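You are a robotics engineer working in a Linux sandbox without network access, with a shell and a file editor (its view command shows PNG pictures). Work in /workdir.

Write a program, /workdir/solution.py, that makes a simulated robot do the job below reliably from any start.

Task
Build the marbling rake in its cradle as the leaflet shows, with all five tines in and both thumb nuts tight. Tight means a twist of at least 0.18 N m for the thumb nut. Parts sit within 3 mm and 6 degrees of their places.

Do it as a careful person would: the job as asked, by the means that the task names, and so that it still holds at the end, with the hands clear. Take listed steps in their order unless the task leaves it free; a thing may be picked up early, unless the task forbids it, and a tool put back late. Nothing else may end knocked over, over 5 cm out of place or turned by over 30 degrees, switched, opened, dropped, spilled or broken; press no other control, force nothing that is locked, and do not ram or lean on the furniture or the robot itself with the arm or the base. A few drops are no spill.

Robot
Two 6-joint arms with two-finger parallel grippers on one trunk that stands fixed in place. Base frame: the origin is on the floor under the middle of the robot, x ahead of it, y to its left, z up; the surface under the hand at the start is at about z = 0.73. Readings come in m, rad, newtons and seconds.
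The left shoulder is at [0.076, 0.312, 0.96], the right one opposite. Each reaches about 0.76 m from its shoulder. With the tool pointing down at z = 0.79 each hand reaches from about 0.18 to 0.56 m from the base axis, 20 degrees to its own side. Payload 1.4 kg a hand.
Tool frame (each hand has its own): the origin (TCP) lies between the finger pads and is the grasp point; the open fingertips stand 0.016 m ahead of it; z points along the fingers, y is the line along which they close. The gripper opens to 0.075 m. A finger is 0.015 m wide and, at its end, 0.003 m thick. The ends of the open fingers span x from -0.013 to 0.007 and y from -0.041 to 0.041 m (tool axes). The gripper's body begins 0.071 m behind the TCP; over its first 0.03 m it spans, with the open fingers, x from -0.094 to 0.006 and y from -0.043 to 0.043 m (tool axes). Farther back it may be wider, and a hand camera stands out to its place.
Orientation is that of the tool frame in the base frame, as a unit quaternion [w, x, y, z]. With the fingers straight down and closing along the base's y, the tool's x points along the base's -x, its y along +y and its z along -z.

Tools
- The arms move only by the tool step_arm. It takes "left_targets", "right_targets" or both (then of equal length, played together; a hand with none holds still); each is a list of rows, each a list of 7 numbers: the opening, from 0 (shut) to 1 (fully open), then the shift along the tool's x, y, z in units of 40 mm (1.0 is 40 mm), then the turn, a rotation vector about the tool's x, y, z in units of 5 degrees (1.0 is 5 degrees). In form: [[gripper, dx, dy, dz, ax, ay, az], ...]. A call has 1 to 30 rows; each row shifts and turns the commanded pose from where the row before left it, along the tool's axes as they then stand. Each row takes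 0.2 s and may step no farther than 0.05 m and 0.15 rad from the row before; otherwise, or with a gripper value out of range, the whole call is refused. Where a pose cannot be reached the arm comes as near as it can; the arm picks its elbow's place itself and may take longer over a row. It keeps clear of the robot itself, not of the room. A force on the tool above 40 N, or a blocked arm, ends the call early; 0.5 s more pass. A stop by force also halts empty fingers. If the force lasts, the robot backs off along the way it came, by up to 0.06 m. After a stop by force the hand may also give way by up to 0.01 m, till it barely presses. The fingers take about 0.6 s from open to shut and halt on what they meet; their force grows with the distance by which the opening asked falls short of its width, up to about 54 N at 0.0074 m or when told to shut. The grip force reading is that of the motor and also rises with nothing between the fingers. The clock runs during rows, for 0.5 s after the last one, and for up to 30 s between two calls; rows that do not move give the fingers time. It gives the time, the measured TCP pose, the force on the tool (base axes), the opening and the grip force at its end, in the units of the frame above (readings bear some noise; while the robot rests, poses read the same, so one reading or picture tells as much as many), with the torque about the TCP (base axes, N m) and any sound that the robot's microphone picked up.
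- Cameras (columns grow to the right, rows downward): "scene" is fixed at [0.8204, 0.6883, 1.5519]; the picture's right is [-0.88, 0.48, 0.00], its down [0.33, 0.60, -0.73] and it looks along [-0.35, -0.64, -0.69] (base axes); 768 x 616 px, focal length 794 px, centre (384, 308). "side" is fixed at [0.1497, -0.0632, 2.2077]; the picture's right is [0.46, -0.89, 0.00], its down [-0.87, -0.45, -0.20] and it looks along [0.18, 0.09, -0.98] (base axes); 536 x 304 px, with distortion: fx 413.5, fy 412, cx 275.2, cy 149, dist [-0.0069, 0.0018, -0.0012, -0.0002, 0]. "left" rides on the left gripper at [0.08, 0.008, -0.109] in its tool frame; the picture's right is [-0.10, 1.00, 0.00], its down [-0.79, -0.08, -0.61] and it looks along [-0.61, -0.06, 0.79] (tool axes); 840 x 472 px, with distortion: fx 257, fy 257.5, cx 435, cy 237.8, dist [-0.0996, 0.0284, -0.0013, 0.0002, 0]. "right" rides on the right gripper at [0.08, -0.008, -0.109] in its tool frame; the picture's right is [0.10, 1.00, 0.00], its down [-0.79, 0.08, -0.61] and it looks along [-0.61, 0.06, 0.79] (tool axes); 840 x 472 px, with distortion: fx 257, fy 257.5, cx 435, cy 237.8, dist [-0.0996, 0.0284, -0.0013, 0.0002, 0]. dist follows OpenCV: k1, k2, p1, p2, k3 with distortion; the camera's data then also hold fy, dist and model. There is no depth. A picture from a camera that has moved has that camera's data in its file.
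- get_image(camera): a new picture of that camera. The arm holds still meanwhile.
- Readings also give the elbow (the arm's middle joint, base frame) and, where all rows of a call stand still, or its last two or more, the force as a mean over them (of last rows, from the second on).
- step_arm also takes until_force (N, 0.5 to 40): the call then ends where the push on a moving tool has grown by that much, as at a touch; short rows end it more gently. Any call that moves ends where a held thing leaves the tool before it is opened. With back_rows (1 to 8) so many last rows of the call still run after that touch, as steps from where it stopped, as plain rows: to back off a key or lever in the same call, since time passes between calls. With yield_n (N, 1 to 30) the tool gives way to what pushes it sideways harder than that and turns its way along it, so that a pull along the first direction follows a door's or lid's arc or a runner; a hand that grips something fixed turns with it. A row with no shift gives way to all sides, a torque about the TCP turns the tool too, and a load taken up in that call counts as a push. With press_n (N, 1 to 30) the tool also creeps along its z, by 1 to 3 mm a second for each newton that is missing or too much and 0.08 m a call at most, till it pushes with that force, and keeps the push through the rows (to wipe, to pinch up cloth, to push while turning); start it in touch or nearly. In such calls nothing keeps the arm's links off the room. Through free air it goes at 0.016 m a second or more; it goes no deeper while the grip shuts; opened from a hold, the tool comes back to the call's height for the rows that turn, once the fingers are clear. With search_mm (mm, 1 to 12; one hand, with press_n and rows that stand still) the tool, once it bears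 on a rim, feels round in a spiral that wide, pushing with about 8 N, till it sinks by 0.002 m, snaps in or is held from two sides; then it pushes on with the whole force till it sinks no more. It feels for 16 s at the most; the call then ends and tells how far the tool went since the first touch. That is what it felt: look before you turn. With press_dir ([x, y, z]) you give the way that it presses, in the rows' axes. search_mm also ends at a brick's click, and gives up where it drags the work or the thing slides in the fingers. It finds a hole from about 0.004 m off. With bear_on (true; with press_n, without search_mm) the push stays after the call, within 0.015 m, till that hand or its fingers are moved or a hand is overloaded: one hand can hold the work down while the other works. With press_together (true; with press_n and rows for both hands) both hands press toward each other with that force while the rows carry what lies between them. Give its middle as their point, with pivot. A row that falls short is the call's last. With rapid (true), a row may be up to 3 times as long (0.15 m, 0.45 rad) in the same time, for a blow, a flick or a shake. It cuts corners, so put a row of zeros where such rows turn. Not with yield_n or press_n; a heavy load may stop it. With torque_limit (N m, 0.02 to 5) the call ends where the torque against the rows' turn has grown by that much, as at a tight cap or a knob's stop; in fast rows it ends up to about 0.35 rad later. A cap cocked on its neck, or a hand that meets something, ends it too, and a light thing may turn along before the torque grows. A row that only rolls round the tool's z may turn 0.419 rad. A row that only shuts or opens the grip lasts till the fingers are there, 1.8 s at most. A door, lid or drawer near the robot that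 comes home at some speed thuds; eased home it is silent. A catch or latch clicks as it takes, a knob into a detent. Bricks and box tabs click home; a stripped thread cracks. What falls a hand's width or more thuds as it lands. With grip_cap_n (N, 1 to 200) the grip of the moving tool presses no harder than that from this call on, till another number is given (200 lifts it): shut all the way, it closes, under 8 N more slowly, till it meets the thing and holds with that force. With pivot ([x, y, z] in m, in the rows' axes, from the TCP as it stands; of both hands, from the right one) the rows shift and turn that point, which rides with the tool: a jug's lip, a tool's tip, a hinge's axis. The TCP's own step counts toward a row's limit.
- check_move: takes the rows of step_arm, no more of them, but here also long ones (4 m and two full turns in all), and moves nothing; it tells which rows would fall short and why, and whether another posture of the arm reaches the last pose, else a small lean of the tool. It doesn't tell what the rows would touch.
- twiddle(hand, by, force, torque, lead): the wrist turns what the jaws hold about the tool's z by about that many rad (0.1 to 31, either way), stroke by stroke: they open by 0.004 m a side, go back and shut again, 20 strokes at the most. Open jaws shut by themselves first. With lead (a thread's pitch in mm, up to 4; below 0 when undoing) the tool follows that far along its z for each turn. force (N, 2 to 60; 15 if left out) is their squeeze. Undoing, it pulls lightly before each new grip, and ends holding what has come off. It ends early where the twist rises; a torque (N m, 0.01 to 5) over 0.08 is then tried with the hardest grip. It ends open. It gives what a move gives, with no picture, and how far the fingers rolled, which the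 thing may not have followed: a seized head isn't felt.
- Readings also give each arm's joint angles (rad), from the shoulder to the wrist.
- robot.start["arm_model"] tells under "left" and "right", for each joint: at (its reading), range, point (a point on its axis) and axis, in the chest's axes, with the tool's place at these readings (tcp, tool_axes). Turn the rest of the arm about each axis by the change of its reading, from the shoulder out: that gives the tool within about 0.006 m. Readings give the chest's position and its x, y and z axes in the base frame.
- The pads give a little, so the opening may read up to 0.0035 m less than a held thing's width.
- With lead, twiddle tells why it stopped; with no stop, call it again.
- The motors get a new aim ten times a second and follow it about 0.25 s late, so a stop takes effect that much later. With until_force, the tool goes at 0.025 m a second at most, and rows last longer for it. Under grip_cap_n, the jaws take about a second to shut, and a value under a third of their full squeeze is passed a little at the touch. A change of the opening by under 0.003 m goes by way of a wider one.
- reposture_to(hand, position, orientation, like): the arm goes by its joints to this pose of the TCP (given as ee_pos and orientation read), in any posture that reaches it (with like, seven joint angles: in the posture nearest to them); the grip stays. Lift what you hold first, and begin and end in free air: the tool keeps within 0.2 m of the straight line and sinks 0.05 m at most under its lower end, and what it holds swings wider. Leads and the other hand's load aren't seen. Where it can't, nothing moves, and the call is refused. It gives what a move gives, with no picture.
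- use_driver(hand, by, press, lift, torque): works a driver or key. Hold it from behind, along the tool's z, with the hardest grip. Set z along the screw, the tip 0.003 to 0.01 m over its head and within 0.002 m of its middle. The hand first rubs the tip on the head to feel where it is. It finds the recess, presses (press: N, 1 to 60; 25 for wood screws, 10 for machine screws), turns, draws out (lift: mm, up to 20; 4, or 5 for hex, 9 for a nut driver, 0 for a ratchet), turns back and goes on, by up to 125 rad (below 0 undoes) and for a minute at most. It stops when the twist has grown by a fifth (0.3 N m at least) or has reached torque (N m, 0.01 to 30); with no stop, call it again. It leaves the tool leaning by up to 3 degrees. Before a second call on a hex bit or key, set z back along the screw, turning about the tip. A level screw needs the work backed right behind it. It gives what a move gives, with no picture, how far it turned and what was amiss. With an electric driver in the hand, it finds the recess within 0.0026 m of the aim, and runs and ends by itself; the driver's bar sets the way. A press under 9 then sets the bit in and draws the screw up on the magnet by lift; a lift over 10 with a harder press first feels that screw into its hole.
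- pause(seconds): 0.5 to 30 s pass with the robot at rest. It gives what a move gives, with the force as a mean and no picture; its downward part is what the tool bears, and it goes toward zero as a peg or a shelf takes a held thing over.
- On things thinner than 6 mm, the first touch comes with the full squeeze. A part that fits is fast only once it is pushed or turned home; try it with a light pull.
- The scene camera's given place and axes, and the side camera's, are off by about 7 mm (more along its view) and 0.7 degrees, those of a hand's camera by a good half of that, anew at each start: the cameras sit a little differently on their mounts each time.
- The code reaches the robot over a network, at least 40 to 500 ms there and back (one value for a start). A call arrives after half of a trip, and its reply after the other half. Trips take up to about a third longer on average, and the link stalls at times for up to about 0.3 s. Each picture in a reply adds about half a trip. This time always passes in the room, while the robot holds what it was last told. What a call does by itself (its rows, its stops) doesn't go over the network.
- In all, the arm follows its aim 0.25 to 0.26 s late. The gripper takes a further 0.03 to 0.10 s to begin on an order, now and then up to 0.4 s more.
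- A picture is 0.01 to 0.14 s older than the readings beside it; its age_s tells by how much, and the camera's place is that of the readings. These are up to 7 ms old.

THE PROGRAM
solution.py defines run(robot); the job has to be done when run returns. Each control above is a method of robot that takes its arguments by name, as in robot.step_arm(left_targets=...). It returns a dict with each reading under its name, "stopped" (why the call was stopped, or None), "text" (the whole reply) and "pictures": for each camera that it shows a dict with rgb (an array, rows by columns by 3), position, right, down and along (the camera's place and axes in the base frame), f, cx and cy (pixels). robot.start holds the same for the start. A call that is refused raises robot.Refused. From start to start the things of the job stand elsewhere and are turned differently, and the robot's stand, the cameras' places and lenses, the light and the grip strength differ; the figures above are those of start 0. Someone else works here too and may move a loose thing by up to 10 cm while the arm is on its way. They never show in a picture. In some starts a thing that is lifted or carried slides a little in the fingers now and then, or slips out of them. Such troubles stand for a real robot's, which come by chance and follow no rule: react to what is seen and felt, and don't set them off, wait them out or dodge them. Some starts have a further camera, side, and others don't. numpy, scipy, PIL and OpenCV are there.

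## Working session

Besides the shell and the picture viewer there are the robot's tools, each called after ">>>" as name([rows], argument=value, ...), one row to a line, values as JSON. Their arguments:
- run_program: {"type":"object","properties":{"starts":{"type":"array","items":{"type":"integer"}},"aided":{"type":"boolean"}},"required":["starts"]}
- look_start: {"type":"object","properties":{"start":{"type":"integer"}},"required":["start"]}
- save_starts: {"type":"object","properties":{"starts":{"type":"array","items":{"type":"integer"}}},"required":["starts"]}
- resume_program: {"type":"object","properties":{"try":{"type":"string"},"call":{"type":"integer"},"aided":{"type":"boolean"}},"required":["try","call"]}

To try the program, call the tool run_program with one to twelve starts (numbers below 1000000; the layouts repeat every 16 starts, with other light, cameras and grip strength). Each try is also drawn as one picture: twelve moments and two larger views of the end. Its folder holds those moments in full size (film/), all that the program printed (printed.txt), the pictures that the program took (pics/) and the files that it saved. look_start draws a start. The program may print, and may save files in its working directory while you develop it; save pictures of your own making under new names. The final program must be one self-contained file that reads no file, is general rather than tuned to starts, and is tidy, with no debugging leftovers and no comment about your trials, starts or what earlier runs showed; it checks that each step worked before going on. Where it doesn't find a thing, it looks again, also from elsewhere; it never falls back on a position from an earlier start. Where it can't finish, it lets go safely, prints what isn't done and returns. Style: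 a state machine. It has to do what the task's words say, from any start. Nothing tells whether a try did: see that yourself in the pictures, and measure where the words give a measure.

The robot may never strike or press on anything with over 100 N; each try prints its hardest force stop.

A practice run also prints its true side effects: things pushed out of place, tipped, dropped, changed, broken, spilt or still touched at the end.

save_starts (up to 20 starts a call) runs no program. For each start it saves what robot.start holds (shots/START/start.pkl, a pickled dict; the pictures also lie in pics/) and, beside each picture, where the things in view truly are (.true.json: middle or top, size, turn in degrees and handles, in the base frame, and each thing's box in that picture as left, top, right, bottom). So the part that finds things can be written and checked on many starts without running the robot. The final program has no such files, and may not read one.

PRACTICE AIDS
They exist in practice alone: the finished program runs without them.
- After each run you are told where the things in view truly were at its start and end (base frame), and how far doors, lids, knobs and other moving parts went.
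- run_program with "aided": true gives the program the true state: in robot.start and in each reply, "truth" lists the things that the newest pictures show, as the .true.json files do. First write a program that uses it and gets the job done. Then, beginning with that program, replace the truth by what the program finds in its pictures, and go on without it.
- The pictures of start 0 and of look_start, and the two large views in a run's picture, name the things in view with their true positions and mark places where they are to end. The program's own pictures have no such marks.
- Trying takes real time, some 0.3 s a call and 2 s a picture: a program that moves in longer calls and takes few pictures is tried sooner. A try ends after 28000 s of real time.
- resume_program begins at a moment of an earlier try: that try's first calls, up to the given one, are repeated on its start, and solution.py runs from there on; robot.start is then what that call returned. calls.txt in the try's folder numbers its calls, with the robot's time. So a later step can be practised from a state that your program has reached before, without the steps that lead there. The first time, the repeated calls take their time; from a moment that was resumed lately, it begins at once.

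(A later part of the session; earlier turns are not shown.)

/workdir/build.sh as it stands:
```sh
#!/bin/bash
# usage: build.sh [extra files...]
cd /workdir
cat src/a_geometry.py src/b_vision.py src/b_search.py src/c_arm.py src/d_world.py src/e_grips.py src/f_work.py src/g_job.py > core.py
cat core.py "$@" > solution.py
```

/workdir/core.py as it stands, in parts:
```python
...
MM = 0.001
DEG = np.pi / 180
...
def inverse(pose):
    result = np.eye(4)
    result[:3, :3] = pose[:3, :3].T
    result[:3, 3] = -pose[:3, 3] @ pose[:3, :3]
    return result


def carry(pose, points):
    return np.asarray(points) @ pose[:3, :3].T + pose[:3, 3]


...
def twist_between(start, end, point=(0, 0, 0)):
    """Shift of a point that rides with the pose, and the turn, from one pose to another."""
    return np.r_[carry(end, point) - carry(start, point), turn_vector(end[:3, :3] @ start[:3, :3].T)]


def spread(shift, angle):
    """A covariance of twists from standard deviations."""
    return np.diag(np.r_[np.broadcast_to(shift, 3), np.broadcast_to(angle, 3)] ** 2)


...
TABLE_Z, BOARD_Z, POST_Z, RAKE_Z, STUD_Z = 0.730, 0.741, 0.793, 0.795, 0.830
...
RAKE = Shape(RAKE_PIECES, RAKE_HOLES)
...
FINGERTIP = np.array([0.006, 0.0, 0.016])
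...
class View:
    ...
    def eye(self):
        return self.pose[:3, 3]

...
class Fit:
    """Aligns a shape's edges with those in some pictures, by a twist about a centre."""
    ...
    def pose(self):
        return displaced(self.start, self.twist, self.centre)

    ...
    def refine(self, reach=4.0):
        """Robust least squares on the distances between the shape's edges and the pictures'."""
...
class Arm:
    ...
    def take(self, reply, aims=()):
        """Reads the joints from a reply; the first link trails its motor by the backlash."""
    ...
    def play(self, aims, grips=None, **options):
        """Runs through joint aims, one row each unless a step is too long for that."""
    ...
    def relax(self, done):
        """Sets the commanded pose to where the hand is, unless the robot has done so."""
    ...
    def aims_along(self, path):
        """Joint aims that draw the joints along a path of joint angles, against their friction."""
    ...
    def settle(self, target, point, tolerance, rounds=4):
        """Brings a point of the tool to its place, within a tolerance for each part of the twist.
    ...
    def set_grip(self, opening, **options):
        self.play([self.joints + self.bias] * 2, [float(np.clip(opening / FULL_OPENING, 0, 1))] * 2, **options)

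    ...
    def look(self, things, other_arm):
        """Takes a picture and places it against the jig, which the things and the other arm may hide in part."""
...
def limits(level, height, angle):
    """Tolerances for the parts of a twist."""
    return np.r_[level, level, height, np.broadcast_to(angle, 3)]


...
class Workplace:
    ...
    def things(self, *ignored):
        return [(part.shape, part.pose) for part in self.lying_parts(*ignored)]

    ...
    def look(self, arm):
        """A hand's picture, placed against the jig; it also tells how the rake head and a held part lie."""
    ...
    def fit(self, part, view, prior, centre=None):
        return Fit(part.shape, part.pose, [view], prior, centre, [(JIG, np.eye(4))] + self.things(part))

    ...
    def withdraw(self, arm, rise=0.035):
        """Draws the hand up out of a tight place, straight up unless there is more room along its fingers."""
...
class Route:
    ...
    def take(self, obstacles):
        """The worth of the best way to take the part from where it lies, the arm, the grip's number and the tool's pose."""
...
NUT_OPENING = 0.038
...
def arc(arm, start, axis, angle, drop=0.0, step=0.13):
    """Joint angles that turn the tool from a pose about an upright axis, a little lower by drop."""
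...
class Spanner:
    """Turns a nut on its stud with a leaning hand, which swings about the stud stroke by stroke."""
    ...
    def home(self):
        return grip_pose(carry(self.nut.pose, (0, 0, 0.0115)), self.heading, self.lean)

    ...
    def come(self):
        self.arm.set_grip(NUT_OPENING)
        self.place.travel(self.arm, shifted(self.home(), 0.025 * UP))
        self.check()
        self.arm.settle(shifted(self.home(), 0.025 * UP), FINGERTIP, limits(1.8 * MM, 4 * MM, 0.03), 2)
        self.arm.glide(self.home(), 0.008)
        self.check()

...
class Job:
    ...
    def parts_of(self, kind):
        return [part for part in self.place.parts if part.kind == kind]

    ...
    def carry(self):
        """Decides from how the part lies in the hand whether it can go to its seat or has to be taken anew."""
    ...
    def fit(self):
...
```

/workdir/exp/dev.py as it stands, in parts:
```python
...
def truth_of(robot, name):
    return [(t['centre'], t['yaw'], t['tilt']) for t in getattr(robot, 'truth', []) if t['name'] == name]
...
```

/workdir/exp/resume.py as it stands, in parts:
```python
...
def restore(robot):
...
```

```bash
cd /workdir && for s in 4 9 26; do echo "--- $s"; grep -E "== SCREW|spanner|cinch|STOP" -A0 runs/014_start$s/dev.txt | cut -c1-170; grep -E "stroke" runs/014_start$s/dev.txt | tail -5 | cut -c1-220; done
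```

```text
--- 4
== SCREW thumb nut c378 t792
   spanner side=left lean=29.999999999999996 heading=59.99999999999999 sweep=110.0
--
== SCREW thumb nut c492 t1138
   spanner side=right lean=29.999999999999996 heading=90.0 sweep=110.0
--
   STOP step_arm stopped in row 25 (right hand): the torque grew by the amount asked; the commanded pose is now the measured one
   cinch angle=3.0 turned=-1.9 T=[0.32, -0.08, 0.27]
   cinch angle=5.5 turned=-3.9 T=[0.11, -0.07, 0.31]
   cinch angle=8.0 turned=-6.2 T=[0.2, -0.11, 0.32]
   cinch angle=10.5 turned=-8.5 T=[0.24, -0.11, 0.46]
   cinch angle=13.0 turned=-11.0 T=[0.19, -0.1, 0.45]
   cinch angle=15.5 turned=-13.3 T=[0.15, -0.07, 0.4]
   cinch angle=18.0 turned=-15.8 T=[0.24, -0.09, 0.44]
   cinch angle=20.5 turned=-18.3 T=[0.22, -0.1, 0.49]
--
   STOP step_arm stopped in row 3 (right hand): the torque grew by the amount asked; the commanded pose is now the measured one
   cinch angle=3.0 turned=-1.1 T=[0.11, 0.06, 0.3]
   cinch angle=5.5 turned=-2.5 T=[0.01, 0.08, 0.52]
   cinch angle=8.0 turned=-5.0 T=[-0.05, 0.06, 0.55]
   cinch angle=10.5 turned=-8.1 T=[0.02, 0.09, 0.49]
   cinch angle=13.0 turned=-10.1 T=[-0.04, 0.1, 0.54]
   cinch angle=15.5 turned=-12.4 T=[-0.01, 0.08, 0.6]
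--
== SCREW thumb nut c605 t1510
   spanner side=left lean=29.999999999999996 heading=59.99999999999999 sweep=110.0
--
   STOP step_arm stopped in row 16 (left hand): the torque grew by the amount asked; the commanded pose is now the measured one
   cinch angle=3.0 turned=-1.4 T=[0.09, -0.03, 0.2]
   cinch angle=5.5 turned=-3.3 T=[0.21, -0.1, 0.4]
   cinch angle=8.0 turned=-4.6 T=[0.19, 0.01, 0.56]
   stroke turned=-109 gap=0.6 T=[0.05, -0.04, 0.14] truth=[([0.506, 0.127, 0.828], 25.0, 0), ([0.505, -0.029, 0.828], 175.0, 0)]
   stroke turned=-110 gap=0.3 T=[0.22, -0.1, 0.49] truth=[([0.506, 0.128, 0.828], 25.0, 1), ([0.505, -0.028, 0.828], 65.0, 1)]
   stroke turned=-14 gap=0.8 T=[-0.01, 0.08, 0.6] truth=[([0.504, 0.128, 0.828], 25.0, 2), ([0.503, -0.028, 0.828], 61.0, 2)]
   stroke turned=-109 gap=0.8 T=[-0.18, 0.03, 0.21] truth=[([0.506, 0.128, 0.828], -83.0, 0), ([0.505, -0.028, 0.827], 61.0, 0)]
   stroke turned=-59 gap=0.3 T=[0.19, 0.01, 0.56] truth=[([0.506, 0.128, 0.827], -137.0, 0), ([0.505, -0.028, 0.827], 61.0, 0)]
--- 9
== SCREW thumb nut c327 t729
   spanner side=left lean=40.0 heading=40.0 sweep=110.0
--
== SCREW thumb nut c429 t1089
   spanner side=right lean=40.0 heading=90.0 sweep=110.0
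--
   STOP step_arm stopped in row 25 (right hand): the torque grew by the amount asked; the commanded pose is now the measured one
   cinch angle=3.0 turned=-1.5 T=[0.41, -0.1, 0.44]
   cinch angle=5.5 turned=-3.8 T=[0.04, -0.09, 0.34]
   cinch angle=8.0 turned=-5.7 T=[0.04, -0.08, 0.37]
   cinch angle=10.5 turned=-8.4 T=[0.11, -0.08, 0.35]
   cinch angle=13.0 turned=-11.0 T=[0.13, 0.03, 0.31]
   cinch angle=15.5 turned=-13.2 T=[0.07, -0.06, 0.41]
   cinch angle=18.0 turned=-15.8 T=[0.06, -0.07, 0.46]
   cinch angle=20.5 turned=-18.1 T=[0.07, -0.09, 0.44]
--
   STOP step_arm stopped in row 2 (right hand): the torque grew by the amount asked; the commanded pose is now the measured one
   cinch angle=3.0 turned=-1.6 T=[0.15, 0.07, 0.34]
   cinch angle=5.5 turned=-3.6 T=[0.09, 0.09, 0.42]
   cinch angle=8.0 turned=-6.0 T=[0.11, 0.06, 0.5]
   cinch angle=10.5 turned=-8.2 T=[-0.07, 0.12, 0.59]
--
== SCREW thumb nut c544 t1437
   spanner side=left lean=40.0 heading=40.0 sweep=110.0
--
   STOP step_arm stopped in row 15 (left hand): the torque grew by the amount asked; the commanded pose is now the measured one
   cinch angle=3.0 turned=-1.0 T=[0.29, 0.05, 0.55]
   cinch angle=5.5 turned=-2.8 T=[0.18, 0.02, 0.63]
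   stroke turned=-109 gap=0.8 T=[0.14, -0.04, 0.11] truth=[([0.556, 0.078, 0.828], -174.0, 0), ([0.556, -0.078, 0.828], 58.0, 0)]
   stroke turned=-110 gap=0.4 T=[0.07, -0.09, 0.44] truth=[([0.557, 0.078, 0.828], -174.0, 1), ([0.556, -0.078, 0.828], -52.0, 1)]
   stroke turned=-10 gap=0.6 T=[-0.07, 0.12, 0.59] truth=[([0.555, 0.078, 0.828], -174.0, 1), ([0.554, -0.078, 0.828], -56.0, 1)]
   stroke turned=-109 gap=0.4 T=[0.05, -0.07, 0.14] truth=[([0.556, 0.078, 0.828], 77.0, 0), ([0.555, -0.078, 0.827], -56.0, 0)]
   stroke turned=-56 gap=0.2 T=[0.18, 0.02, 0.63] truth=[([0.556, 0.078, 0.827], 24.0, 0), ([0.555, -0.078, 0.827], -56.0, 0)]
--- 26
== SCREW thumb nut c315 t672
   spanner side=right lean=29.999999999999996 heading=90.0 sweep=110.0
--
== SCREW thumb nut c414 t1051
   spanner side=right lean=29.999999999999996 heading=70.0 sweep=110.0
--
   STOP step_arm stopped in row 20 (right hand): the torque grew by the amount asked; the commanded pose is now the measured one
   cinch angle=3.0 turned=-1.6 T=[0.0, -0.07, 0.23]
   cinch angle=5.5 turned=-3.9 T=[0.0, -0.09, 0.28]
   cinch angle=8.0 turned=-6.2 T=[0.03, -0.1, 0.36]
   cinch angle=10.5 turned=-8.4 T=[-0.01, -0.05, 0.35]
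   cinch angle=13.0 turned=-11.0 T=[-0.01, -0.11, 0.38]
   cinch angle=15.5 turned=-13.4 T=[-0.06, -0.05, 0.43]
   cinch angle=18.0 turned=-15.8 T=[-0.06, -0.09, 0.38]
   cinch angle=20.5 turned=-18.5 T=[-0.04, -0.1, 0.39]
--
   STOP step_arm stopped in row 2 (right hand): the torque grew by the amount asked; the commanded pose is now the measured one
   cinch angle=3.0 turned=-1.4 T=[0.07, 0.06, 0.33]
   cinch angle=5.5 turned=-3.2 T=[-0.03, 0.07, 0.44]
   cinch angle=8.0 turned=-5.5 T=[-0.02, 0.09, 0.47]
   cinch angle=10.5 turned=-7.9 T=[-0.05, 0.05, 0.52]
   cinch angle=13.0 turned=-10.1 T=[-0.05, 0.07, 0.51]
   cinch angle=15.5 turned=-12.7 T=[-0.08, 0.17, 0.66]
--
== SCREW thumb nut c531 t1408
   spanner side=right lean=29.999999999999996 heading=90.0 sweep=110.0
--
   STOP step_arm stopped in row 3 (right hand): the torque grew by the amount asked; the commanded pose is now the measured one
   cinch angle=3.0 turned=-2.0 T=[-0.07, 0.19, 0.28]
   cinch angle=5.5 turned=-3.6 T=[0.05, 0.11, 0.3]
   cinch angle=8.0 turned=-6.4 T=[0.06, 0.12, 0.32]
   cinch angle=10.5 turned=-8.6 T=[0.06, 0.16, 0.38]
   cinch angle=13.0 turned=-11.1 T=[-0.05, 0.11, 0.42]
   cinch angle=15.5 turned=-13.1 T=[-0.02, 0.16, 0.43]
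   cinch angle=18.0 turned=-15.5 T=[-0.03, 0.17, 0.42]
   cinch angle=20.5 turned=-18.0 T=[0.02, 0.19, 0.5]
--
   STOP step_arm stopped in row 2 (right hand): the torque grew by the amount asked; the commanded pose is now the measured one
   cinch angle=3.0 turned=-1.1 T=[-0.06, 0.11, 0.28]
   cinch angle=5.5 turned=-2.9 T=[0.01, 0.11, 0.51]
   cinch angle=8.0 turned=-5.1 T=[0.0, 0.07, 0.48]
   cinch angle=10.5 turned=-7.5 T=[-0.07, 0.13, 0.61]
   stroke turned=-109 gap=0.4 T=[-0.03, -0.07, 0.09] truth=[([0.506, -0.023, 0.828], -91.0, 0), ([0.505, -0.179, 0.827], 76.0, 0)]
   stroke turned=-92 gap=0.1 T=[-0.04, -0.1, 0.39] truth=[([0.506, -0.022, 0.827], -92.0, 0), ([0.505, -0.178, 0.827], -15.0, 0)]
   stroke turned=-14 gap=0.4 T=[-0.08, 0.17, 0.66] truth=[([0.504, -0.022, 0.828], -92.0, 2), ([0.503, -0.178, 0.827], -27.0, 2)]
   stroke turned=-25 gap=1.2 T=[0.02, 0.19, 0.5] truth=[([0.505, -0.022, 0.828], -117.0, 1), ([0.504, -0.178, 0.827], -27.0, 1)]
   stroke turned=-9 gap=1.1 T=[-0.07, 0.13, 0.61] truth=[([0.505, -0.022, 0.828], -125.0, 1), ([0.504, -0.178, 0.827], -26.0, 1)]
```

```bash
cd /workdir && cat > exp/e16.py <<'EOF'

def main(robot):
    job, state = restore(robot)
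    W = job.place
    B, A = job.parts_of('nut')
    if A.pose[1, 3] < 0: A, B = B, A
    def sweep(tag, arm, axis, step, most, stop=9):
        start = arm.tool
        for a in np.arange(step, most + step / 2, step):
            arm.play(arm.aims_along(arc(arm, start, axis, a * DEG, MM)[-1:] * 2)); r = arm.reply; W.look(arm)
            tr = truth_of(robot, 'thumb nut')
            print('T', tag, a, round(twist_between(start, arm.tool)[5] / DEG, 1), r[arm.side + '_torque'], r[arm.side + '_ft_force'], [(t[1], t[2]) for t in tr], round(arm.opening, 4))
            if abs(r[arm.side + '_torque'][2]) > stop: break
    def grab(nut, back):
        s = Spanner(W, nut); s.heading -= back * DEG; arm = s.arm
        s.come(); arm.settle(s.home(), FINGERTIP, limits(1.5 * MM, 1.5 * MM, 0.03), 2)
        arm.set_grip(0)
        return arm, nut.pose[:3, 3]
    def leave(arm):
        arm.set_grip(NUT_OPENING); W.withdraw(arm, 0.025)
    arm, axis = grab(A, 50)
    sweep('A tighten', arm, axis, -1.5, -18, 1.0)
    sweep('A loosen', arm, axis, 1.5, 18)
    sweep('A tighten', arm, axis, -2, -30, 0.6)
    leave(arm)
    arm, axis = grab(B, 95)
    sweep('B loosen', arm, axis, 5, 95)
    sweep('B tighten', arm, axis, -5, -115, 0.95)
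    sweep('B loosen', arm, axis, 2, 16)
    leave(arm)
    arm, axis = grab(A, 50)
    sweep('A tighten', arm, axis, -2, -18, 0.8)
    sweep('A loosen', arm, axis, 4, 50)
    leave(arm)
EOF
./build.sh exp/dev.py exp/ckpt.py exp/resume.py exp/e16.py
```

```text
(no output)
```

>>> resume_program(try="014_start4", call=629, aided=true)

```text
start 4: the program ran to its end; ended at 1134 s after 243 calls; force stops 0; side effects: none; picture: runs/016_start4/film.png
truly, at the start (base frame, m): round tine middle [0.47, 0.27, 0.775], turned -90.0 degrees; round tine middle [0.47, 0.215, 0.775], turned -90.0 degrees; round tine middle [0.47, -0.17, 0.775], turned -90.0 degrees; flat tine middle [0.53, 0.245, 0.775], turned -90.0 degrees; flat tine middle [0.47, -0.115, 0.775], turned -90.0 degrees; handle bar middle [0.597, -0.215, 0.765], turned -84.0 degrees; thumb nut middle [0.468, 0.35, 0.738], turned -46.0 degrees; thumb nut middle [0.445, 0.173, 0.749], turned 41.0 degrees; orange poured coaster middle [0.525, -0.49, 0.734], turned -93.0 degrees; purple poured coaster middle [0.515, 0.595, 0.734], turned -86.0 degrees
truly, at the end (base frame, m): round tine middle [0.505, 0.102, 0.777], turned -33.0 degrees; round tine middle [0.505, 0.05, 0.777], turned -85.0 degrees; flat tine middle [0.505, 0.076, 0.777], turned -89.0 degrees; flat tine middle [0.505, 0.024, 0.777], turned -90.0 degrees; handle bar middle [0.505, 0.05, 0.833], turned -90.0 degrees; thumb nut middle [0.505, 0.128, 0.828], turned -89.0 degrees; thumb nut middle [0.506, -0.028, 0.827], turned 65.0 degrees; rake head middle [0.505, 0.05, 0.804], turned -90.0 degrees; rake parts board middle [0.54, 0.05, 0.761], turned -90.0 degrees; orange poured coaster middle [0.525, -0.49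, 0.734], turned -93.0 degrees; rake leaflet middle [0.815, -0.072, 0.863], turned -87.0 degrees
  calls 872 time 496
```

```bash
cd /workdir && grep -E "^T |STOP|SOUND" runs/016_start4/dev.txt | cut -c1-200
```

```text
T A tighten -1.5 -0.1 [0.28, 0.11, 0.33] [4.4, -3.6, 1.1] [(-137.0, 0), (61.0, 0)] 0.0277
T A tighten -3.0 -0.3 [0.25, 0.05, 0.58] [2.6, -4.0, 0.1] [(-137.0, 0), (61.0, 0)] 0.0277
T A tighten -4.5 -1.1 [0.24, 0.13, 0.65] [4.8, -4.1, -1.0] [(-137.0, 0), (61.0, 0)] 0.0277
T A tighten -6.0 -2.4 [0.23, 0.14, 0.71] [5.5, -5.3, 0.0] [(-137.0, 0), (61.0, 0)] 0.0277
T A tighten -7.5 -4.4 [0.22, 0.12, 0.6] [4.5, -3.9, -1.2] [(-137.0, 0), (61.0, 0)] 0.0274
T A tighten -9.0 -5.8 [0.27, 0.1, 0.62] [5.1, -4.3, 0.1] [(-137.0, 0), (61.0, 0)] 0.0274
T A tighten -10.5 -7.4 [0.2, 0.07, 0.56] [4.4, -3.4, 0.5] [(-137.0, 0), (61.0, 0)] 0.0271
T A tighten -12.0 -8.5 [0.15, 0.09, 0.63] [4.8, -3.5, 0.3] [(-137.0, 0), (61.0, 0)] 0.0271
T A tighten -13.5 -10.2 [0.24, 0.01, 0.7] [-0.1, -2.8, -0.2] [(-137.0, 0), (61.0, 0)] 0.0271
T A tighten -15.0 -11.2 [0.19, 0.01, 0.75] [-1.3, -2.0, 0.8] [(-137.0, 0), (61.0, 0)] 0.0271
T A tighten -16.5 -12.2 [0.37, 0.13, 0.84] [3.7, -3.7, -0.5] [(-137.0, 0), (61.0, 0)] 0.0271
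T A tighten -18.0 -13.0 [0.22, -0.04, 0.99] [-0.7, -2.6, -0.9] [(-137.0, 0), (61.0, 0)] 0.0271
T A loosen 1.5 1.1 [0.08, 0.02, -0.06] [-5.0, 2.5, 1.5] [(-136.0, 0), (61.0, 0)] 0.0271
T A loosen 3.0 1.6 [0.07, 0.02, -0.14] [-4.6, 2.7, 2.2] [(-135.0, 0), (61.0, 0)] 0.0271
T A loosen 4.5 3.1 [0.13, 0.0, -0.19] [-4.4, 2.9, 1.8] [(-134.0, 0), (61.0, 0)] 0.0271
T A loosen 6.0 4.9 [0.07, -0.04, -0.21] [-2.5, 2.4, 1.8] [(-132.0, 0), (62.0, 0)] 0.0271
T A loosen 7.5 6.4 [0.05, -0.06, -0.22] [-4.9, 3.0, 0.7] [(-130.0, 0), (62.0, 0)] 0.0271
T A loosen 9.0 7.6 [0.03, -0.06, -0.2] [-5.4, 3.2, 0.9] [(-129.0, 0), (62.0, 0)] 0.0271
T A loosen 10.5 9.2 [0.03, -0.06, -0.21] [-5.7, 3.2, 1.3] [(-128.0, 0), (62.0, 0)] 0.0271
T A loosen 12.0 10.4 [0.12, 0.01, -0.19] [-1.9, 2.1, 1.5] [(-126.0, 0), (62.0, 0)] 0.0271
T A loosen 13.5 12.4 [-0.07, -0.06, -0.2] [-5.3, 4.1, 0.7] [(-124.0, 0), (62.0, 0)] 0.0271
T A loosen 15.0 13.8 [0.1, -0.03, -0.2] [-2.3, 1.3, 1.3] [(-123.0, 0), (62.0, 0)] 0.0271
T A loosen 16.5 15.3 [0.0, 0.01, -0.17] [-4.2, 2.3, 1.0] [(-122.0, 0), (62.0, 0)] 0.0271
T A loosen 18.0 17.0 [0.02, -0.05, -0.17] [-3.3, 2.2, 2.0] [(-120.0, 0), (62.0, 0)] 0.0271
T A tighten -2.0 -1.3 [0.19, 0.1, 0.18] [5.2, -4.4, -0.5] [(-121.0, 0), (61.0, 0)] 0.0271
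T A tighten -4.0 -2.6 [0.06, 0.08, 0.22] [3.7, -3.3, -0.5] [(-123.0, 0), (61.0, 0)] 0.0271
T A tighten -6.0 -4.8 [0.08, 0.05, 0.23] [1.1, -1.7, -0.8] [(-125.0, 0), (61.0, 0)] 0.0271
T A tighten -8.0 -6.7 [0.1, 0.03, 0.23] [2.2, -2.4, -1.1] [(-127.0, 0), (61.0, 0)] 0.0271
T A tighten -10.0 -9.0 [0.1, -0.02, 0.22] [4.0, -3.8, -0.1] [(-129.0, 0), (61.0, 0)] 0.0271
T A tighten -12.0 -11.2 [0.16, 0.1, 0.23] [4.8, -3.7, 0.5] [(-131.0, 0), (61.0, 0)] 0.0271
T A tighten -14.0 -12.9 [0.1, 0.07, 0.24] [5.2, -3.3, -1.1] [(-133.0, 0), (61.0, 0)] 0.0271
T A tighten -16.0 -14.6 [0.07, 0.06, 0.23] [2.5, -3.3, -1.2] [(-135.0, 0), (61.0, 0)] 0.0271
T A tighten -18.0 -16.8 [0.27, 0.1, 0.3] [5.7, -3.9, 1.1] [(-137.0, 0), (61.0, 0)] 0.0271
T A tighten -20.0 -16.8 [0.27, 0.13, 0.61] [2.0, -2.6, 1.6] [(-137.0, 0), (61.0, 0)] 0.0271
T B loosen 5.0 1.7 [-0.46, 0.16, -0.89] [7.0, 8.9, -0.1] [(-136.0, 1), (63.0, 1)] 0.0277
T B loosen 10.0 6.4 [-0.21, 0.16, -0.72] [3.9, 6.3, -0.4] [(-136.0, 1), (67.0, 1)] 0.0277
T B loosen 15.0 11.4 [-0.14, 0.11, -0.64] [5.1, 5.3, -0.1] [(-136.0, 0), (72.0, 0)] 0.0277
T B loosen 20.0 16.8 [-0.12, 0.08, -0.62] [4.9, 5.7, -0.1] [(-136.0, 0), (78.0, 0)] 0.0277
T B loosen 25.0 21.7 [-0.05, 0.05, -0.58] [4.6, 4.1, 0.1] [(-136.0, 0), (83.0, 0)] 0.0277
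T B loosen 30.0 27.2 [-0.01, -0.09, -0.47] [3.6, 4.1, -1.6] [(-136.0, 0), (88.0, 0)] 0.0277
T B loosen 35.0 32.4 [0.04, -0.07, -0.51] [-1.9, -0.6, -0.7] [(-136.0, 0), (93.0, 0)] 0.0277
T B loosen 40.0 37.8 [-0.02, -0.04, -0.48] [-4.9, -0.7, -0.1] [(-136.0, 0), (99.0, 0)] 0.0277
T B loosen 45.0 43.3 [0.13, -0.08, -0.33] [-9.0, -4.2, -0.3] [(-136.0, 0), (104.0, 0)] 0.0277
T B loosen 50.0 48.4 [0.13, -0.05, -0.22] [-5.4, -1.8, 0.3] [(-136.0, 0), (109.0, 0)] 0.0277
T B loosen 55.0 53.7 [0.02, -0.11, -0.19] [-4.9, -1.8, 0.7] [(-136.0, 0), (115.0, 0)] 0.0277
T B loosen 60.0 58.9 [0.09, -0.09, -0.14] [-9.6, -3.7, -1.1] [(-136.0, 0), (120.0, 0)] 0.0277
T B loosen 65.0 64.0 [0.11, -0.01, -0.15] [-8.4, -4.5, -0.5] [(-136.0, 0), (125.0, 0)] 0.0277
T B loosen 70.0 69.2 [0.08, -0.1, -0.11] [-6.2, -3.4, 0.1] [(-136.0, 0), (130.0, 0)] 0.0277
T B loosen 75.0 74.5 [0.05, -0.07, -0.1] [0.1, 0.3, 0.6] [(-136.0, 0), (135.0, 0)] 0.0277
T B loosen 80.0 79.5 [0.06, -0.1, -0.11] [-5.9, -2.0, -0.9] [(-136.0, 0), (140.0, 0)] 0.0277
T B loosen 85.0 84.6 [0.07, -0.03, -0.07] [-6.4, -2.3, -0.4] [(-136.0, 0), (145.0, 0)] 0.0277
T B loosen 90.0 89.6 [0.0, -0.01, -0.13] [0.2, 0.6, 0.7] [(-136.0, 0), (150.0, 0)] 0.0277
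T B loosen 95.0 94.6 [0.04, -0.08, -0.05] [-1.8, -0.8, 0.3] [(-136.0, 0), (155.0, 0)] 0.0277
T B tighten -5.0 -4.4 [0.13, 0.04, 0.07] [8.3, 1.7, 0.4] [(-136.0, 1), (151.0, 1)] 0.0277
T B tighten -10.0 -9.7 [0.13, 0.0, 0.09] [7.4, 2.0, 0.5] [(-136.0, 1), (146.0, 1)] 0.0277
T B tighten -15.0 -14.6 [0.06, 0.05, 0.11] [7.7, 1.8, -0.3] [(-136.0, 1), (141.0, 1)] 0.0277
T B tighten -20.0 -19.5 [0.03, 0.03, 0.13] [6.3, 1.6, 0.4] [(-136.0, 1), (136.0, 1)] 0.0277
T B tighten -25.0 -24.3 [0.02, 0.03, 0.12] [6.1, 1.4, -0.7] [(-136.0, 0), (131.0, 0)] 0.0277
T B tighten -30.0 -29.2 [-0.19, 0.04, 0.18] [9.5, 4.3, -0.6] [(-136.0, 0), (126.0, 0)] 0.0277
T B tighten -35.0 -33.9 [-0.19, 0.03, 0.17] [5.8, 2.3, -0.2] [(-136.0, 0), (122.0, 0)] 0.0277
T B tighten -40.0 -39.0 [0.04, -0.03, 0.17] [6.3, 2.3, -0.3] [(-137.0, 0), (116.0, 0)] 0.0277
T B tighten -45.0 -43.7 [-0.19, 0.05, 0.22] [6.5, 1.9, -0.2] [(-137.0, 0), (112.0, 0)] 0.0277
T B tighten -50.0 -48.5 [-0.11, 0.11, 0.24] [5.0, 2.8, -0.6] [(-137.0, 0), (107.0, 0)] 0.0277
T B tighten -55.0 -53.0 [0.02, 0.02, 0.36] [7.4, 1.8, -0.2] [(-137.0, 0), (103.0, 0)] 0.0277
T B tighten -60.0 -57.7 [-0.09, -0.04, 0.37] [3.9, 0.9, -0.2] [(-137.0, 0), (98.0, 0)] 0.0277
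T B tighten -65.0 -62.6 [0.04, 0.01, 0.45] [2.0, -0.8, -0.4] [(-137.0, 0), (93.0, 0)] 0.0277
T B tighten -70.0 -66.9 [-0.05, 0.07, 0.53] [-3.1, -3.8, 1.2] [(-137.0, 0), (89.0, 0)] 0.0277
T B tighten -75.0 -71.6 [0.09, -0.02, 0.62] [-2.9, -3.0, 0.2] [(-137.0, 0), (84.0, 0)] 0.0274
T B tighten -80.0 -76.3 [0.07, -0.02, 0.71] [-2.4, -4.2, 0.7] [(-137.0, 0), (80.0, 0)] 0.0274
T B tighten -85.0 -81.8 [0.0, -0.08, 0.53] [-3.8, -4.3, 0.3] [(-137.0, 0), (79.0, 0)] 0.0271
T B tighten -90.0 -86.4 [-0.07, -0.07, 0.59] [-0.7, -1.8, 0.2] [(-137.0, 0), (79.0, 0)] 0.0271
T B tighten -95.0 -90.8 [0.02, -0.07, 0.77] [-1.2, -3.5, 0.9] [(-137.0, 0), (74.0, 0)] 0.0271
T B tighten -100.0 -95.9 [-0.05, -0.03, 0.79] [-3.7, -4.4, 0.6] [(-137.0, 0), (69.0, 0)] 0.0271
T B tighten -105.0 -100.3 [-0.08, -0.01, 0.87] [-3.5, -4.9, 0.3] [(-137.0, 0), (65.0, 0)] 0.0271
T B tighten -110.0 -105.1 [0.03, -0.04, 0.93] [-4.3, -6.1, 0.8] [(-137.0, 0), (61.0, 0)] 0.0271
T B tighten -115.0 -110.4 [0.09, 0.0, 0.95] [-2.9, -6.6, -0.4] [(-137.0, 0), (58.0, 0)] 0.0271
T B loosen 2.0 1.2 [-0.06, 0.01, -0.1] [-1.0, 0.0, -0.1] [(-136.0, 0), (59.0, 0)] 0.0271
T B loosen 4.0 1.9 [-0.08, 0.06, -0.38] [6.0, 4.8, -0.4] [(-136.0, 0), (59.0, 0)] 0.0271
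T B loosen 6.0 3.5 [0.03, 0.13, -0.45] [4.9, 5.9, -0.5] [(-136.0, 0), (59.0, 0)] 0.0271
T B loosen 8.0 5.1 [0.03, 0.13, -0.47] [4.9, 4.3, -0.3] [(-136.0, 0), (60.0, 0)] 0.0271
T B loosen 10.0 6.5 [0.01, 0.1, -0.67] [5.2, 5.1, -0.2] [(-136.0, 0), (60.0, 0)] 0.0271
T B loosen 12.0 7.9 [0.02, 0.12, -0.71] [4.8, 5.8, -0.3] [(-136.0, 0), (61.0, 0)] 0.0271
T B loosen 14.0 10.3 [-0.05, 0.11, -0.74] [5.2, 5.2, 0.0] [(-136.0, 0), (63.0, 0)] 0.0271
T B loosen 16.0 12.2 [-0.06, 0.14, -0.69] [4.2, 4.3, -0.1] [(-136.0, 0), (65.0, 0)] 0.0271
T A tighten -2.0 -0.8 [0.25, 0.1, 0.29] [5.1, -3.6, 0.6] [(-137.0, 0), (65.0, 0)] 0.0277
T A tighten -4.0 -1.0 [0.24, 0.11, 0.61] [6.0, -4.6, 0.1] [(-137.0, 0), (65.0, 0)] 0.0277
T A tighten -6.0 -2.6 [0.19, 0.06, 0.65] [2.6, -2.6, -1.1] [(-137.0, 0), (65.0, 0)] 0.0274
T A tighten -8.0 -4.8 [0.16, 0.07, 0.63] [4.4, -4.7, 0.2] [(-137.0, 0), (65.0, 0)] 0.0274
T A tighten -10.0 -6.6 [0.08, 0.06, 0.59] [4.4, -3.4, -0.4] [(-137.0, 0), (65.0, 0)] 0.0274
T A tighten -12.0 -8.5 [0.13, 0.0, 0.61] [4.1, -2.7, -0.5] [(-137.0, 0), (65.0, 0)] 0.0271
T A tighten -14.0 -9.9 [0.1, 0.12, 0.68] [3.2, -2.2, -0.5] [(-137.0, 0), (65.0, 0)] 0.0271
T A tighten -16.0 -11.7 [0.33, 0.11, 0.79] [5.6, -3.9, -0.7] [(-137.0, 0), (65.0, 0)] 0.0271
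T A tighten -18.0 -12.7 [0.29, 0.11, 1.01] [3.8, -3.9, -0.5] [(-137.0, 1), (65.0, 1)] 0.0271
T A loosen 4.0 3.1 [-0.08, 0.03, -0.11] [-4.3, 3.4, 0.0] [(-134.0, 0), (65.0, 0)] 0.0271
T A loosen 8.0 6.8 [-0.03, 0.03, -0.21] [-4.5, 3.7, 0.9] [(-130.0, 1), (65.0, 1)] 0.0271
T A loosen 12.0 11.1 [0.0, 0.02, -0.17] [-5.0, 3.5, 0.8] [(-126.0, 1), (65.0, 1)] 0.0271
T A loosen 16.0 15.2 [-0.03, 0.02, -0.14] [-4.0, 3.6, 1.4] [(-122.0, 1), (65.0, 1)] 0.0271
T A loosen 20.0 19.1 [-0.05, 0.03, -0.16] [-5.4, 4.1, 1.2] [(-118.0, 0), (65.0, 0)] 0.0271
T A loosen 24.0 23.3 [0.01, 0.04, -0.19] [-5.2, 4.1, 1.1] [(-114.0, 0), (65.0, 0)] 0.0271
T A loosen 28.0 27.1 [-0.02, 0.03, -0.16] [-5.3, 3.3, 1.0] [(-110.0, 0), (65.0, 0)] 0.0271
T A loosen 32.0 31.1 [-0.01, 0.09, -0.19] [-2.4, 2.4, 0.6] [(-106.0, 0), (65.0, 0)] 0.0271
T A loosen 36.0 35.3 [-0.17, 0.06, -0.16] [-8.9, 6.0, 0.2] [(-102.0, 0), (65.0, 0)] 0.0271
T A loosen 40.0 39.1 [0.0, 0.05, -0.16] [-4.3, 3.4, 0.9] [(-98.0, 0), (65.0, 0)] 0.0271
T A loosen 44.0 43.1 [-0.13, 0.05, -0.12] [-3.8, 4.1, 0.1] [(-94.0, 0), (65.0, 0)] 0.0271
T A loosen 48.0 47.6 [-0.14, 0.02, -0.1] [-5.5, 3.9, -0.3] [(-89.0, 0), (65.0, 0)] 0.0271
```

```bash
cd /workdir && cat > exp/nutlab.py <<'EOF'

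class Lab:
    def __init__(self, robot):
        self.robot = robot
        self.job, state = restore(robot)
        self.W = self.job.place
        self.B, self.A = self.job.parts_of('nut')
        if self.A.pose[1, 3] < 0: self.A, self.B = self.B, self.A
    def sweep(self, tag, step, most, stop=9, every=2):
        arm = self.arm; start = arm.tool; out = []
        for k, a in enumerate(np.arange(step, most + step / 2, step)):
            arm.play(arm.aims_along(arc(arm, start, self.axis, a * DEG, MM)[-1:] * 2)); r = arm.reply
            T = r[arm.side + '_torque'][2]
            last = abs(T) > stop or abs(a - most) < abs(step) / 2
            s = '%.0f:%.2f' % (twist_between(start, arm.tool)[5] / DEG, T)
            if k % every == every - 1 or last:
                self.W.look(arm)
                s += str([(int(t[1]), t[2], round(t[0][2] * 1000) - 800) for t in truth_of(self.robot, 'thumb nut')][self.index]).replace(' ', '')
            out.append(s)
            if last: break
        print('T', tag, ' '.join(out), [(t[0][2], t[2]) for t in truth_of(self.robot, 'handle bar')])
    def grab(self, nut, back):
        s = Spanner(self.W, nut); s.heading -= back * DEG; arm = self.arm = s.arm
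        s.come(); arm.settle(s.home(), FINGERTIP, limits(1.5 * MM, 1.5 * MM, 0.03), 2)
        arm.set_grip(0); self.axis = nut.pose[:3, 3]; self.index = int(nut is self.B)
    def leave(self):
        self.arm.set_grip(NUT_OPENING); self.W.withdraw(self.arm, 0.025)
EOF
cat > exp/e17.py <<'EOF'

def main(robot):
    L = Lab(robot)
    L.grab(L.B, 95); L.sweep('B loosen', 19, 95); L.leave()
    L.grab(L.A, 0); L.sweep('A tighten', -5, -100, 0.6); L.sweep('A loosen', 2, 6); L.sweep('A tighten', -2, -8, 0.7); L.leave()
    L.grab(L.B, 0); L.sweep('B tighten', -5, -100, 0.6); L.sweep('B loosen', 2, 6); L.sweep('B tighten', -2, -8, 0.7); L.leave()
    L.grab(L.A, 50); L.sweep('A loosen', 2, 8); L.sweep('A tighten', -3, -21, 0.7); L.leave()
EOF
./build.sh exp/dev.py exp/ckpt.py exp/resume.py exp/nutlab.py exp/e17.py
```

```text
(no output)
```

>>> resume_program(try="014_start4", call=629, aided=true)

```text
start 4: the program ran to its end; ended at 1086 s after 118 calls; force stops 0; side effects: none; picture: runs/017_start4/film.png
truly, at the start (base frame, m): round tine middle [0.47, 0.27, 0.775], turned -90.0 degrees; round tine middle [0.47, 0.215, 0.775], turned -90.0 degrees; round tine middle [0.47, -0.17, 0.775], turned -90.0 degrees; flat tine middle [0.53, 0.245, 0.775], turned -90.0 degrees; flat tine middle [0.47, -0.115, 0.775], turned -90.0 degrees; handle bar middle [0.597, -0.215, 0.765], turned -84.0 degrees; thumb nut middle [0.468, 0.35, 0.738], turned -46.0 degrees; thumb nut middle [0.445, 0.173, 0.749], turned 41.0 degrees; orange poured coaster middle [0.525, -0.49, 0.734], turned -93.0 degrees; purple poured coaster middle [0.515, 0.595, 0.734], turned -86.0 degrees
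truly, at the end (base frame, m): round tine middle [0.506, 0.102, 0.777], turned -33.0 degrees; round tine middle [0.505, 0.05, 0.777], turned -86.0 degrees; round tine middle [0.505, -0.002, 0.777], turned -22.0 degrees; flat tine middle [0.505, 0.076, 0.777], turned -90.0 degrees; flat tine middle [0.505, 0.024, 0.777], turned -90.0 degrees; handle bar middle [0.506, 0.05, 0.833], turned -91.0 degrees; thumb nut middle [0.506, 0.128, 0.827], turned -137.0 degrees; thumb nut middle [0.505, -0.028, 0.827], turned 79.0 degrees; rake head middle [0.505, 0.05, 0.804], turned -90.0 degrees; rake parts board middle [0.54, 0.05, 0.761], turned -90.0 degrees; orange poured coaster middle [0.525, -0.49, 0.734], turned -93.0 degrees; rake leaflet middle [0.815, -0.072, 0.863], turned -87.0 degrees
  calls 747 time 192
```

```bash
cd /workdir && grep -E "^T |STOP|SOUND" runs/017_start4/dev.txt
```

```text
T B loosen 15:-0.62 35:-0.48(92,0,27) 56:-0.16 75:-0.18(132,1,28) 95:-0.03(152,0,28) [(0.833, 0)]
T A tighten -2:0.64(-137,0,27) [(0.833, 0)]
T A loosen 2:-0.04 4:-0.14(-133,0,27) 6:-0.11(-131,0,27) [(0.833, 0)]
T A tighten -2:0.08 -3:0.07(-134,0,27) -5:0.11 -6:0.61(-137,1,27) [(0.833, 0)]
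T B tighten -5:0.13 -10:0.08(141,1,28) -15:0.12 -19:0.09(132,1,28) -24:0.09 -29:0.13(122,0,28) -34:0.25 -39:0.17(112,0,27) -44:0.23 -48:0.28(103,0,27) -53:0.40 -58:0.42(93,0,27) -63:0.53 -67:0.56(84,0,27) -72:0.62(79,0,28) [(0.833, 0)]
T B loosen 1:-0.30 1:-0.65(80,1,28) 3:-0.51(83,1,28) [(0.833, 1)]
T B tighten -0:0.21 -1:0.46(82,1,27) -2:0.65 -4:0.66(79,0,27) [(0.833, 0)]
T A loosen 2:-0.20 3:-0.17(-134,0,27) 5:-0.20 7:-0.12(-130,0,27) [(0.833, 0)]
T A tighten -2:0.11 -5:0.16(-134,1,28) -7:0.41 -9:0.57(-137,1,28) -12:0.57 -15:0.54(-137,1,28) -17:0.60(-137,1,28) [(0.833, 1)]
```

```bash
cd /workdir && cat > exp/e18.py <<'EOF'

def main(robot):
    L = Lab(robot)
    for k in range(2):
        L.grab(L.B, 95); L.sweep('B loosen', 19, 95, every=5); L.leave()
    for k in range(3):
        L.grab(L.A, 95); L.sweep('A loosen', 19, 95, every=5); L.leave()
    for k in range(2):
        L.grab(L.A, 0); L.sweep('A tighten', -20, -100, 0.6, every=5); L.leave()
    L.grab(L.B, 0); L.sweep('B tighten', -20, -100, 0.6, every=5); L.leave()
    L.grab(L.A, 0); L.sweep('A tighten', -10, -110, 0.55, every=3); L.leave()
    L.grab(L.A, 0); L.sweep('A tighten', -5, -60, 0.55, every=3); L.sweep('A loosen', 2, 6); L.sweep('A tighten', -2, -8, 0.6); L.leave()
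    L.grab(L.B, 0); L.sweep('B tighten', -5, -100, 0.6, every=3); L.sweep('B loosen', 2, 6); L.sweep('B tighten', -2, -8, 0.7); L.leave()
    L.grab(L.A, 0); L.sweep('A tighten', -5, -60, 0.6, every=3); L.sweep('A loosen', 2, 6); L.sweep('A tighten', -2, -8, 0.6); L.leave()
EOF
./build.sh exp/dev.py exp/ckpt.py exp/resume.py exp/nutlab.py exp/e18.py; ls runs | tr '\n' ' '; grep -l -i "stroke\|cinch" runs/*/dev.txt runs/*/printed.txt 2>/dev/null
```

```text
002_start2 003_start0 004_start1 004_start3 004_start7 004_start9 005_start0 006_start0 006_start9 007_start0 007_start1 007_start12 007_start9 008_start9 009_start0 009_start1 009_start10 009_start4 009_start5 009_start9 010_start1 010_start10 010_start2 010_start3 010_start4 010_start5 011_start4 012_start4 013_start17 013_start18 013_start19 013_start22 013_start23 013_start24 013_start26 013_start29 013_start31 014_start23 014_start26 014_start4 014_start9 015_start4 016_start4 017_start4 runs/014_start26/dev.txt
runs/014_start4/dev.txt
runs/014_start9/dev.txt
```

>>> resume_program(try="014_start4", call=629, aided=true)

```text
start 4: the program ran to its end; ended at 1273 s after 253 calls; force stops 0; side effects: none; picture: runs/018_start4/film.png
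truly, at the start (base frame, m): round tine middle [0.47, 0.27, 0.775], turned -90.0 degrees; round tine middle [0.47, 0.215, 0.775], turned -90.0 degrees; round tine middle [0.47, -0.17, 0.775], turned -90.0 degrees; flat tine middle [0.53, 0.245, 0.775], turned -90.0 degrees; flat tine middle [0.47, -0.115, 0.775], turned -90.0 degrees; handle bar middle [0.597, -0.215, 0.765], turned -84.0 degrees; thumb nut middle [0.468, 0.35, 0.738], turned -46.0 degrees; thumb nut middle [0.445, 0.173, 0.749], turned 41.0 degrees; orange poured coaster middle [0.525, -0.49, 0.734], turned -93.0 degrees; purple poured coaster middle [0.515, 0.595, 0.734], turned -86.0 degrees
truly, at the end (base frame, m): round tine middle [0.506, 0.102, 0.777], turned -33.0 degrees; round tine middle [0.505, 0.05, 0.777], turned -85.0 degrees; flat tine middle [0.505, 0.076, 0.777], turned -90.0 degrees; flat tine middle [0.505, 0.024, 0.777], turned -90.0 degrees; handle bar middle [0.506, 0.05, 0.833], turned -90.0 degrees; thumb nut middle [0.506, 0.128, 0.827], turned -178.0 degrees; thumb nut middle [0.505, -0.028, 0.827], turned 50.0 degrees; rake head middle [0.505, 0.05, 0.804], turned -90.0 degrees; rake parts board middle [0.54, 0.05, 0.761], turned -90.0 degrees; orange poured coaster middle [0.525, -0.49, 0.734], turned -93.0 degrees; rake leaflet middle [0.815, -0.072, 0.863], turned -87.0 degrees
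  calls 882 time 541
```

```bash
cd /workdir && grep -E "^T |STOP|SOUND" runs/018_start4/dev.txt
```

```text
T B loosen 16:-0.61 36:-0.35 56:-0.15 75:-0.10 95:-0.14(155,0,28) [(0.833, 0)]
T B loosen 19:-0.13 37:-0.09 56:-0.08 75:-0.07 94:-0.10(-110,0,28) [(0.833, 0)]
T A loosen 19:-0.16 37:-0.08 57:-0.07 76:-0.08 95:-0.07(-41,0,28) [(0.833, 0)]
T A loosen 18:-0.10 37:-0.12 56:-0.07 76:-0.03 95:-0.06(53,0,28) [(0.833, 0)]
T A loosen 19:-0.09 37:-0.14 57:-0.07 76:-0.05 95:-0.08(148,0,28) [(0.833, 0)]
T A tighten -19:0.08 -40:0.08 -59:0.08 -79:0.11 -99:0.14(49,1,28) [(0.833, 1)]
T A tighten -20:0.07 -39:0.08 -59:0.14 -79:0.07 -99:0.14(-50,0,28) [(0.833, 0)]
T B tighten -20:0.07 -40:0.06 -60:0.07 -79:0.11 -99:0.09(150,0,27) [(0.833, 0)]
T A tighten -10:0.05 -20:0.08 -30:0.10(-80,0,28) -39:0.11 -49:0.08 -59:0.09(-110,0,27) -69:0.12 -79:0.11 -89:0.13(-138,0,27) -98:0.21 -108:0.31(-158,0,27) [(0.833, 0)]
T A tighten -4:0.29 -8:0.38 -13:0.43(-171,0,27) -18:0.56(-175,0,27) [(0.833, 0)]
T A loosen 1:-0.19 2:-0.33(-174,0,27) 4:-0.37(-171,0,27) [(0.833, 0)]
T A tighten -1:0.25 -2:0.39(-173,1,28) -3:0.55 -5:0.58(-177,0,27) [(0.833, 0)]
T B tighten -4:0.15 -9:0.15 -14:0.19(136,1,28) -19:0.17 -24:0.19 -29:0.11(121,1,28) -34:0.16 -39:0.14 -44:0.21(106,0,27) -49:0.19 -54:0.18 -59:0.29(91,0,27) -64:0.23 -69:0.29 -74:0.29(76,0,27) -79:0.22 -84:0.23 -89:0.27(61,0,27) -94:0.39 -99:0.32(51,0,27) [(0.833, 0)]
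T B loosen 2:-0.22 3:-0.21(54,0,27) 5:-0.22(56,1,27) [(0.833, 1)]
T B tighten -1:0.21 -3:0.30(53,0,27) -4:0.26 -6:0.22(50,0,27) [(0.833, 0)]
T A tighten -3:0.58 -8:0.46 -13:0.60(-177,0,27) -16:0.94(-178,1,28) [(0.833, 1)]
T A loosen 1:-0.14 2:-0.40(-177,0,27) 3:-0.63(-177,0,27) [(0.833, 0)]
T A tighten -1:0.34 -1:0.67(-178,1,28) [(0.833, 1)]
```

```bash
cd /workdir && tail -2 runs/018_start4/calls.txt | cut -c1-150; python - <<'EOF'
s=open('exp/nutlab.py').read()
s=s.replace("""        self.B, self.A =""","""        for arm in self.W.arms:
            if abs(np.array(arm.reply[arm.side + '_joint angles']) - robot.start[arm.side + '_joint angles']).max() > 0.002:
                arm.take(robot.start); arm.relax(False)
        self.B, self.A =""")
s=s.replace("""self.W.withdraw(self.arm, 0.025)""","""self.W.withdraw(self.arm, 0.025)
        W = self.W; view = W.look(self.arm); bar = self.job.parts_of('handle')[0]
        rake = Fit(RAKE, np.eye(4), [view], spread(MM, (0.003, 0.03, 0.005)), (0, 0, RAKE_Z), W.things()).refine(3).pose
        out = []
        for p in (self.A, bar, self.B):
            f = W.fit(p, view, spread((MM, MM, 0.8 * MM), 0.02)).refine(3)
            pts = [(0, 0.078, 0.01), (0, -0.078, 0.01)] if p is bar else [(0, 0, 0)]
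            if p is bar and f.pose[1, 1] < 0: pts = pts[::-1]
            out.append(str(np.round((carry(inverse(rake) @ f.pose, pts)[:, 2] - 0.819) * 1000, 2)) + '%.2f/%d' % (f.support, f.count))
        print('T    heights', *out)""")
open('exp/nutlab.py','w').write(s)
EOF
cat > exp/e19.py <<'EOF'

def main(robot):
    L = Lab(robot)
    L.grab(L.B, 0); L.leave()
    L.grab(L.B, 0); L.sweep('B tighten', -5, -105, 0.65, every=3); L.leave()
    L.grab(L.B, 0); L.sweep('B tighten', -5, -105, 0.65, every=3); L.sweep('B loosen', 2, 6); L.sweep('B tighten', -2, -8, 0.7); L.leave()
    L.grab(L.A, 95); L.sweep('A loosen', 4, 92, every=3); L.leave()
    L.grab(L.B, 95); L.sweep('B loosen', 4, 92, every=3); L.leave()
EOF
./build.sh exp/dev.py exp/ckpt.py exp/resume.py exp/nutlab.py exp/e19.py
```

```text
881 1271.2 s step_arm
882 1272.8 s step_arm
```

>>> resume_program(try="018_start4", call=882, aided=true)

```text
start 4: the program ran to its end; ended at 1425 s after 153 calls; force stops 0; side effects: none; picture: runs/019_start4/film.png
truly, at the start (base frame, m): round tine middle [0.47, 0.27, 0.775], turned -90.0 degrees; round tine middle [0.47, 0.215, 0.775], turned -90.0 degrees; round tine middle [0.47, -0.17, 0.775], turned -90.0 degrees; flat tine middle [0.53, 0.245, 0.775], turned -90.0 degrees; flat tine middle [0.47, -0.115, 0.775], turned -90.0 degrees; handle bar middle [0.597, -0.215, 0.765], turned -84.0 degrees; thumb nut middle [0.468, 0.35, 0.738], turned -46.0 degrees; thumb nut middle [0.445, 0.173, 0.749], turned 41.0 degrees; orange poured coaster middle [0.525, -0.49, 0.734], turned -93.0 degrees; purple poured coaster middle [0.515, 0.595, 0.734], turned -86.0 degrees
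truly, at the end (base frame, m): round tine middle [0.505, 0.05, 0.777], turned -85.0 degrees; flat tine middle [0.505, 0.024, 0.777], turned -90.0 degrees; handle bar middle [0.505, 0.05, 0.833], turned -90.0 degrees; thumb nut middle [0.505, 0.128, 0.828], turned -86.0 degrees; thumb nut middle [0.506, -0.028, 0.827], turned 78.0 degrees; rake head middle [0.505, 0.05, 0.804], turned -90.0 degrees; rake parts board middle [0.54, 0.05, 0.761], turned -90.0 degrees; rake leaflet middle [0.815, -0.072, 0.863], turned -87.0 degrees; purple poured coaster middle [0.515, 0.595, 0.734], turned -86.0 degrees
  calls 782 time 305
```

```bash
cd /workdir && grep -E "^T |STOP|SOUND" runs/019_start4/dev.txt
```

```text
T    heights [0.09]0.80/18 [0.24 0.04]0.85/120 [0.7]0.88/64
T B tighten -4:0.27 -9:0.29 -13:0.29(37,0,27) -18:0.29 -23:0.34 -28:0.43(22,0,27) -33:0.34 -38:0.35 -43:0.40(7,0,27) -48:0.43 -52:0.51 -57:0.51(-7,0,27) -62:0.65 -64:1.06(-13,0,27) [(0.833, 0)]
T    heights [0.18]0.90/50 [-0.14  0.77]0.80/233 [0.38]0.88/65
T B tighten -1:0.88(-13,1,27) [(0.833, 1)]
T B loosen 1:-0.15 2:-0.36(-12,1,27) 4:-0.41(-10,1,27) [(0.833, 1)]
T B tighten -1:0.25 -2:0.50(-11,2,27) -4:0.48 -4:0.90(-13,2,27) [(0.833, 2)]
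T    heights [0.39]0.89/19 [0.22 0.14]0.85/121 [0.63]0.90/65
T A loosen 1:-0.63 3:-0.96 8:-0.85(-171,0,27) 12:-0.80 16:-0.75 20:-0.69(-158,0,27) 25:-0.63 29:-0.56 33:-0.49(-145,0,27) 38:-0.46 42:-0.47 46:-0.33(-132,0,27) 50:-0.38 54:-0.28 59:-0.22(-119,0,27) 63:-0.12 67:-0.16 71:-0.17(-106,0,28) 75:-0.18 79:-0.13 83:-0.11(-94,0,28) 87:-0.08 92:-0.10(-86,0,28) [(0.833, 0)]
T    heights [0.4]0.84/68 [0.53 0.42]0.68/242 [0.4]0.00/0
T B loosen 3:-0.21 6:-0.20 11:-0.19(-2,0,27) 15:-0.17 18:-0.18 23:-0.14(10,0,27) 27:-0.15 31:-0.16 35:-0.14(22,0,27) 39:-0.18 43:-0.13 47:-0.15(34,0,27) 51:-0.14 55:-0.12 59:-0.10(46,0,27) 63:-0.13 67:-0.04 71:-0.11(58,0,27) 75:-0.13 79:-0.08 83:-0.10(71,0,27) 87:-0.16 91:-0.14(78,0,27) [(0.833, 0)]
T    heights [-0.01]0.75/20 [1.78 0.05]0.86/120 [-0.04]0.90/68
```

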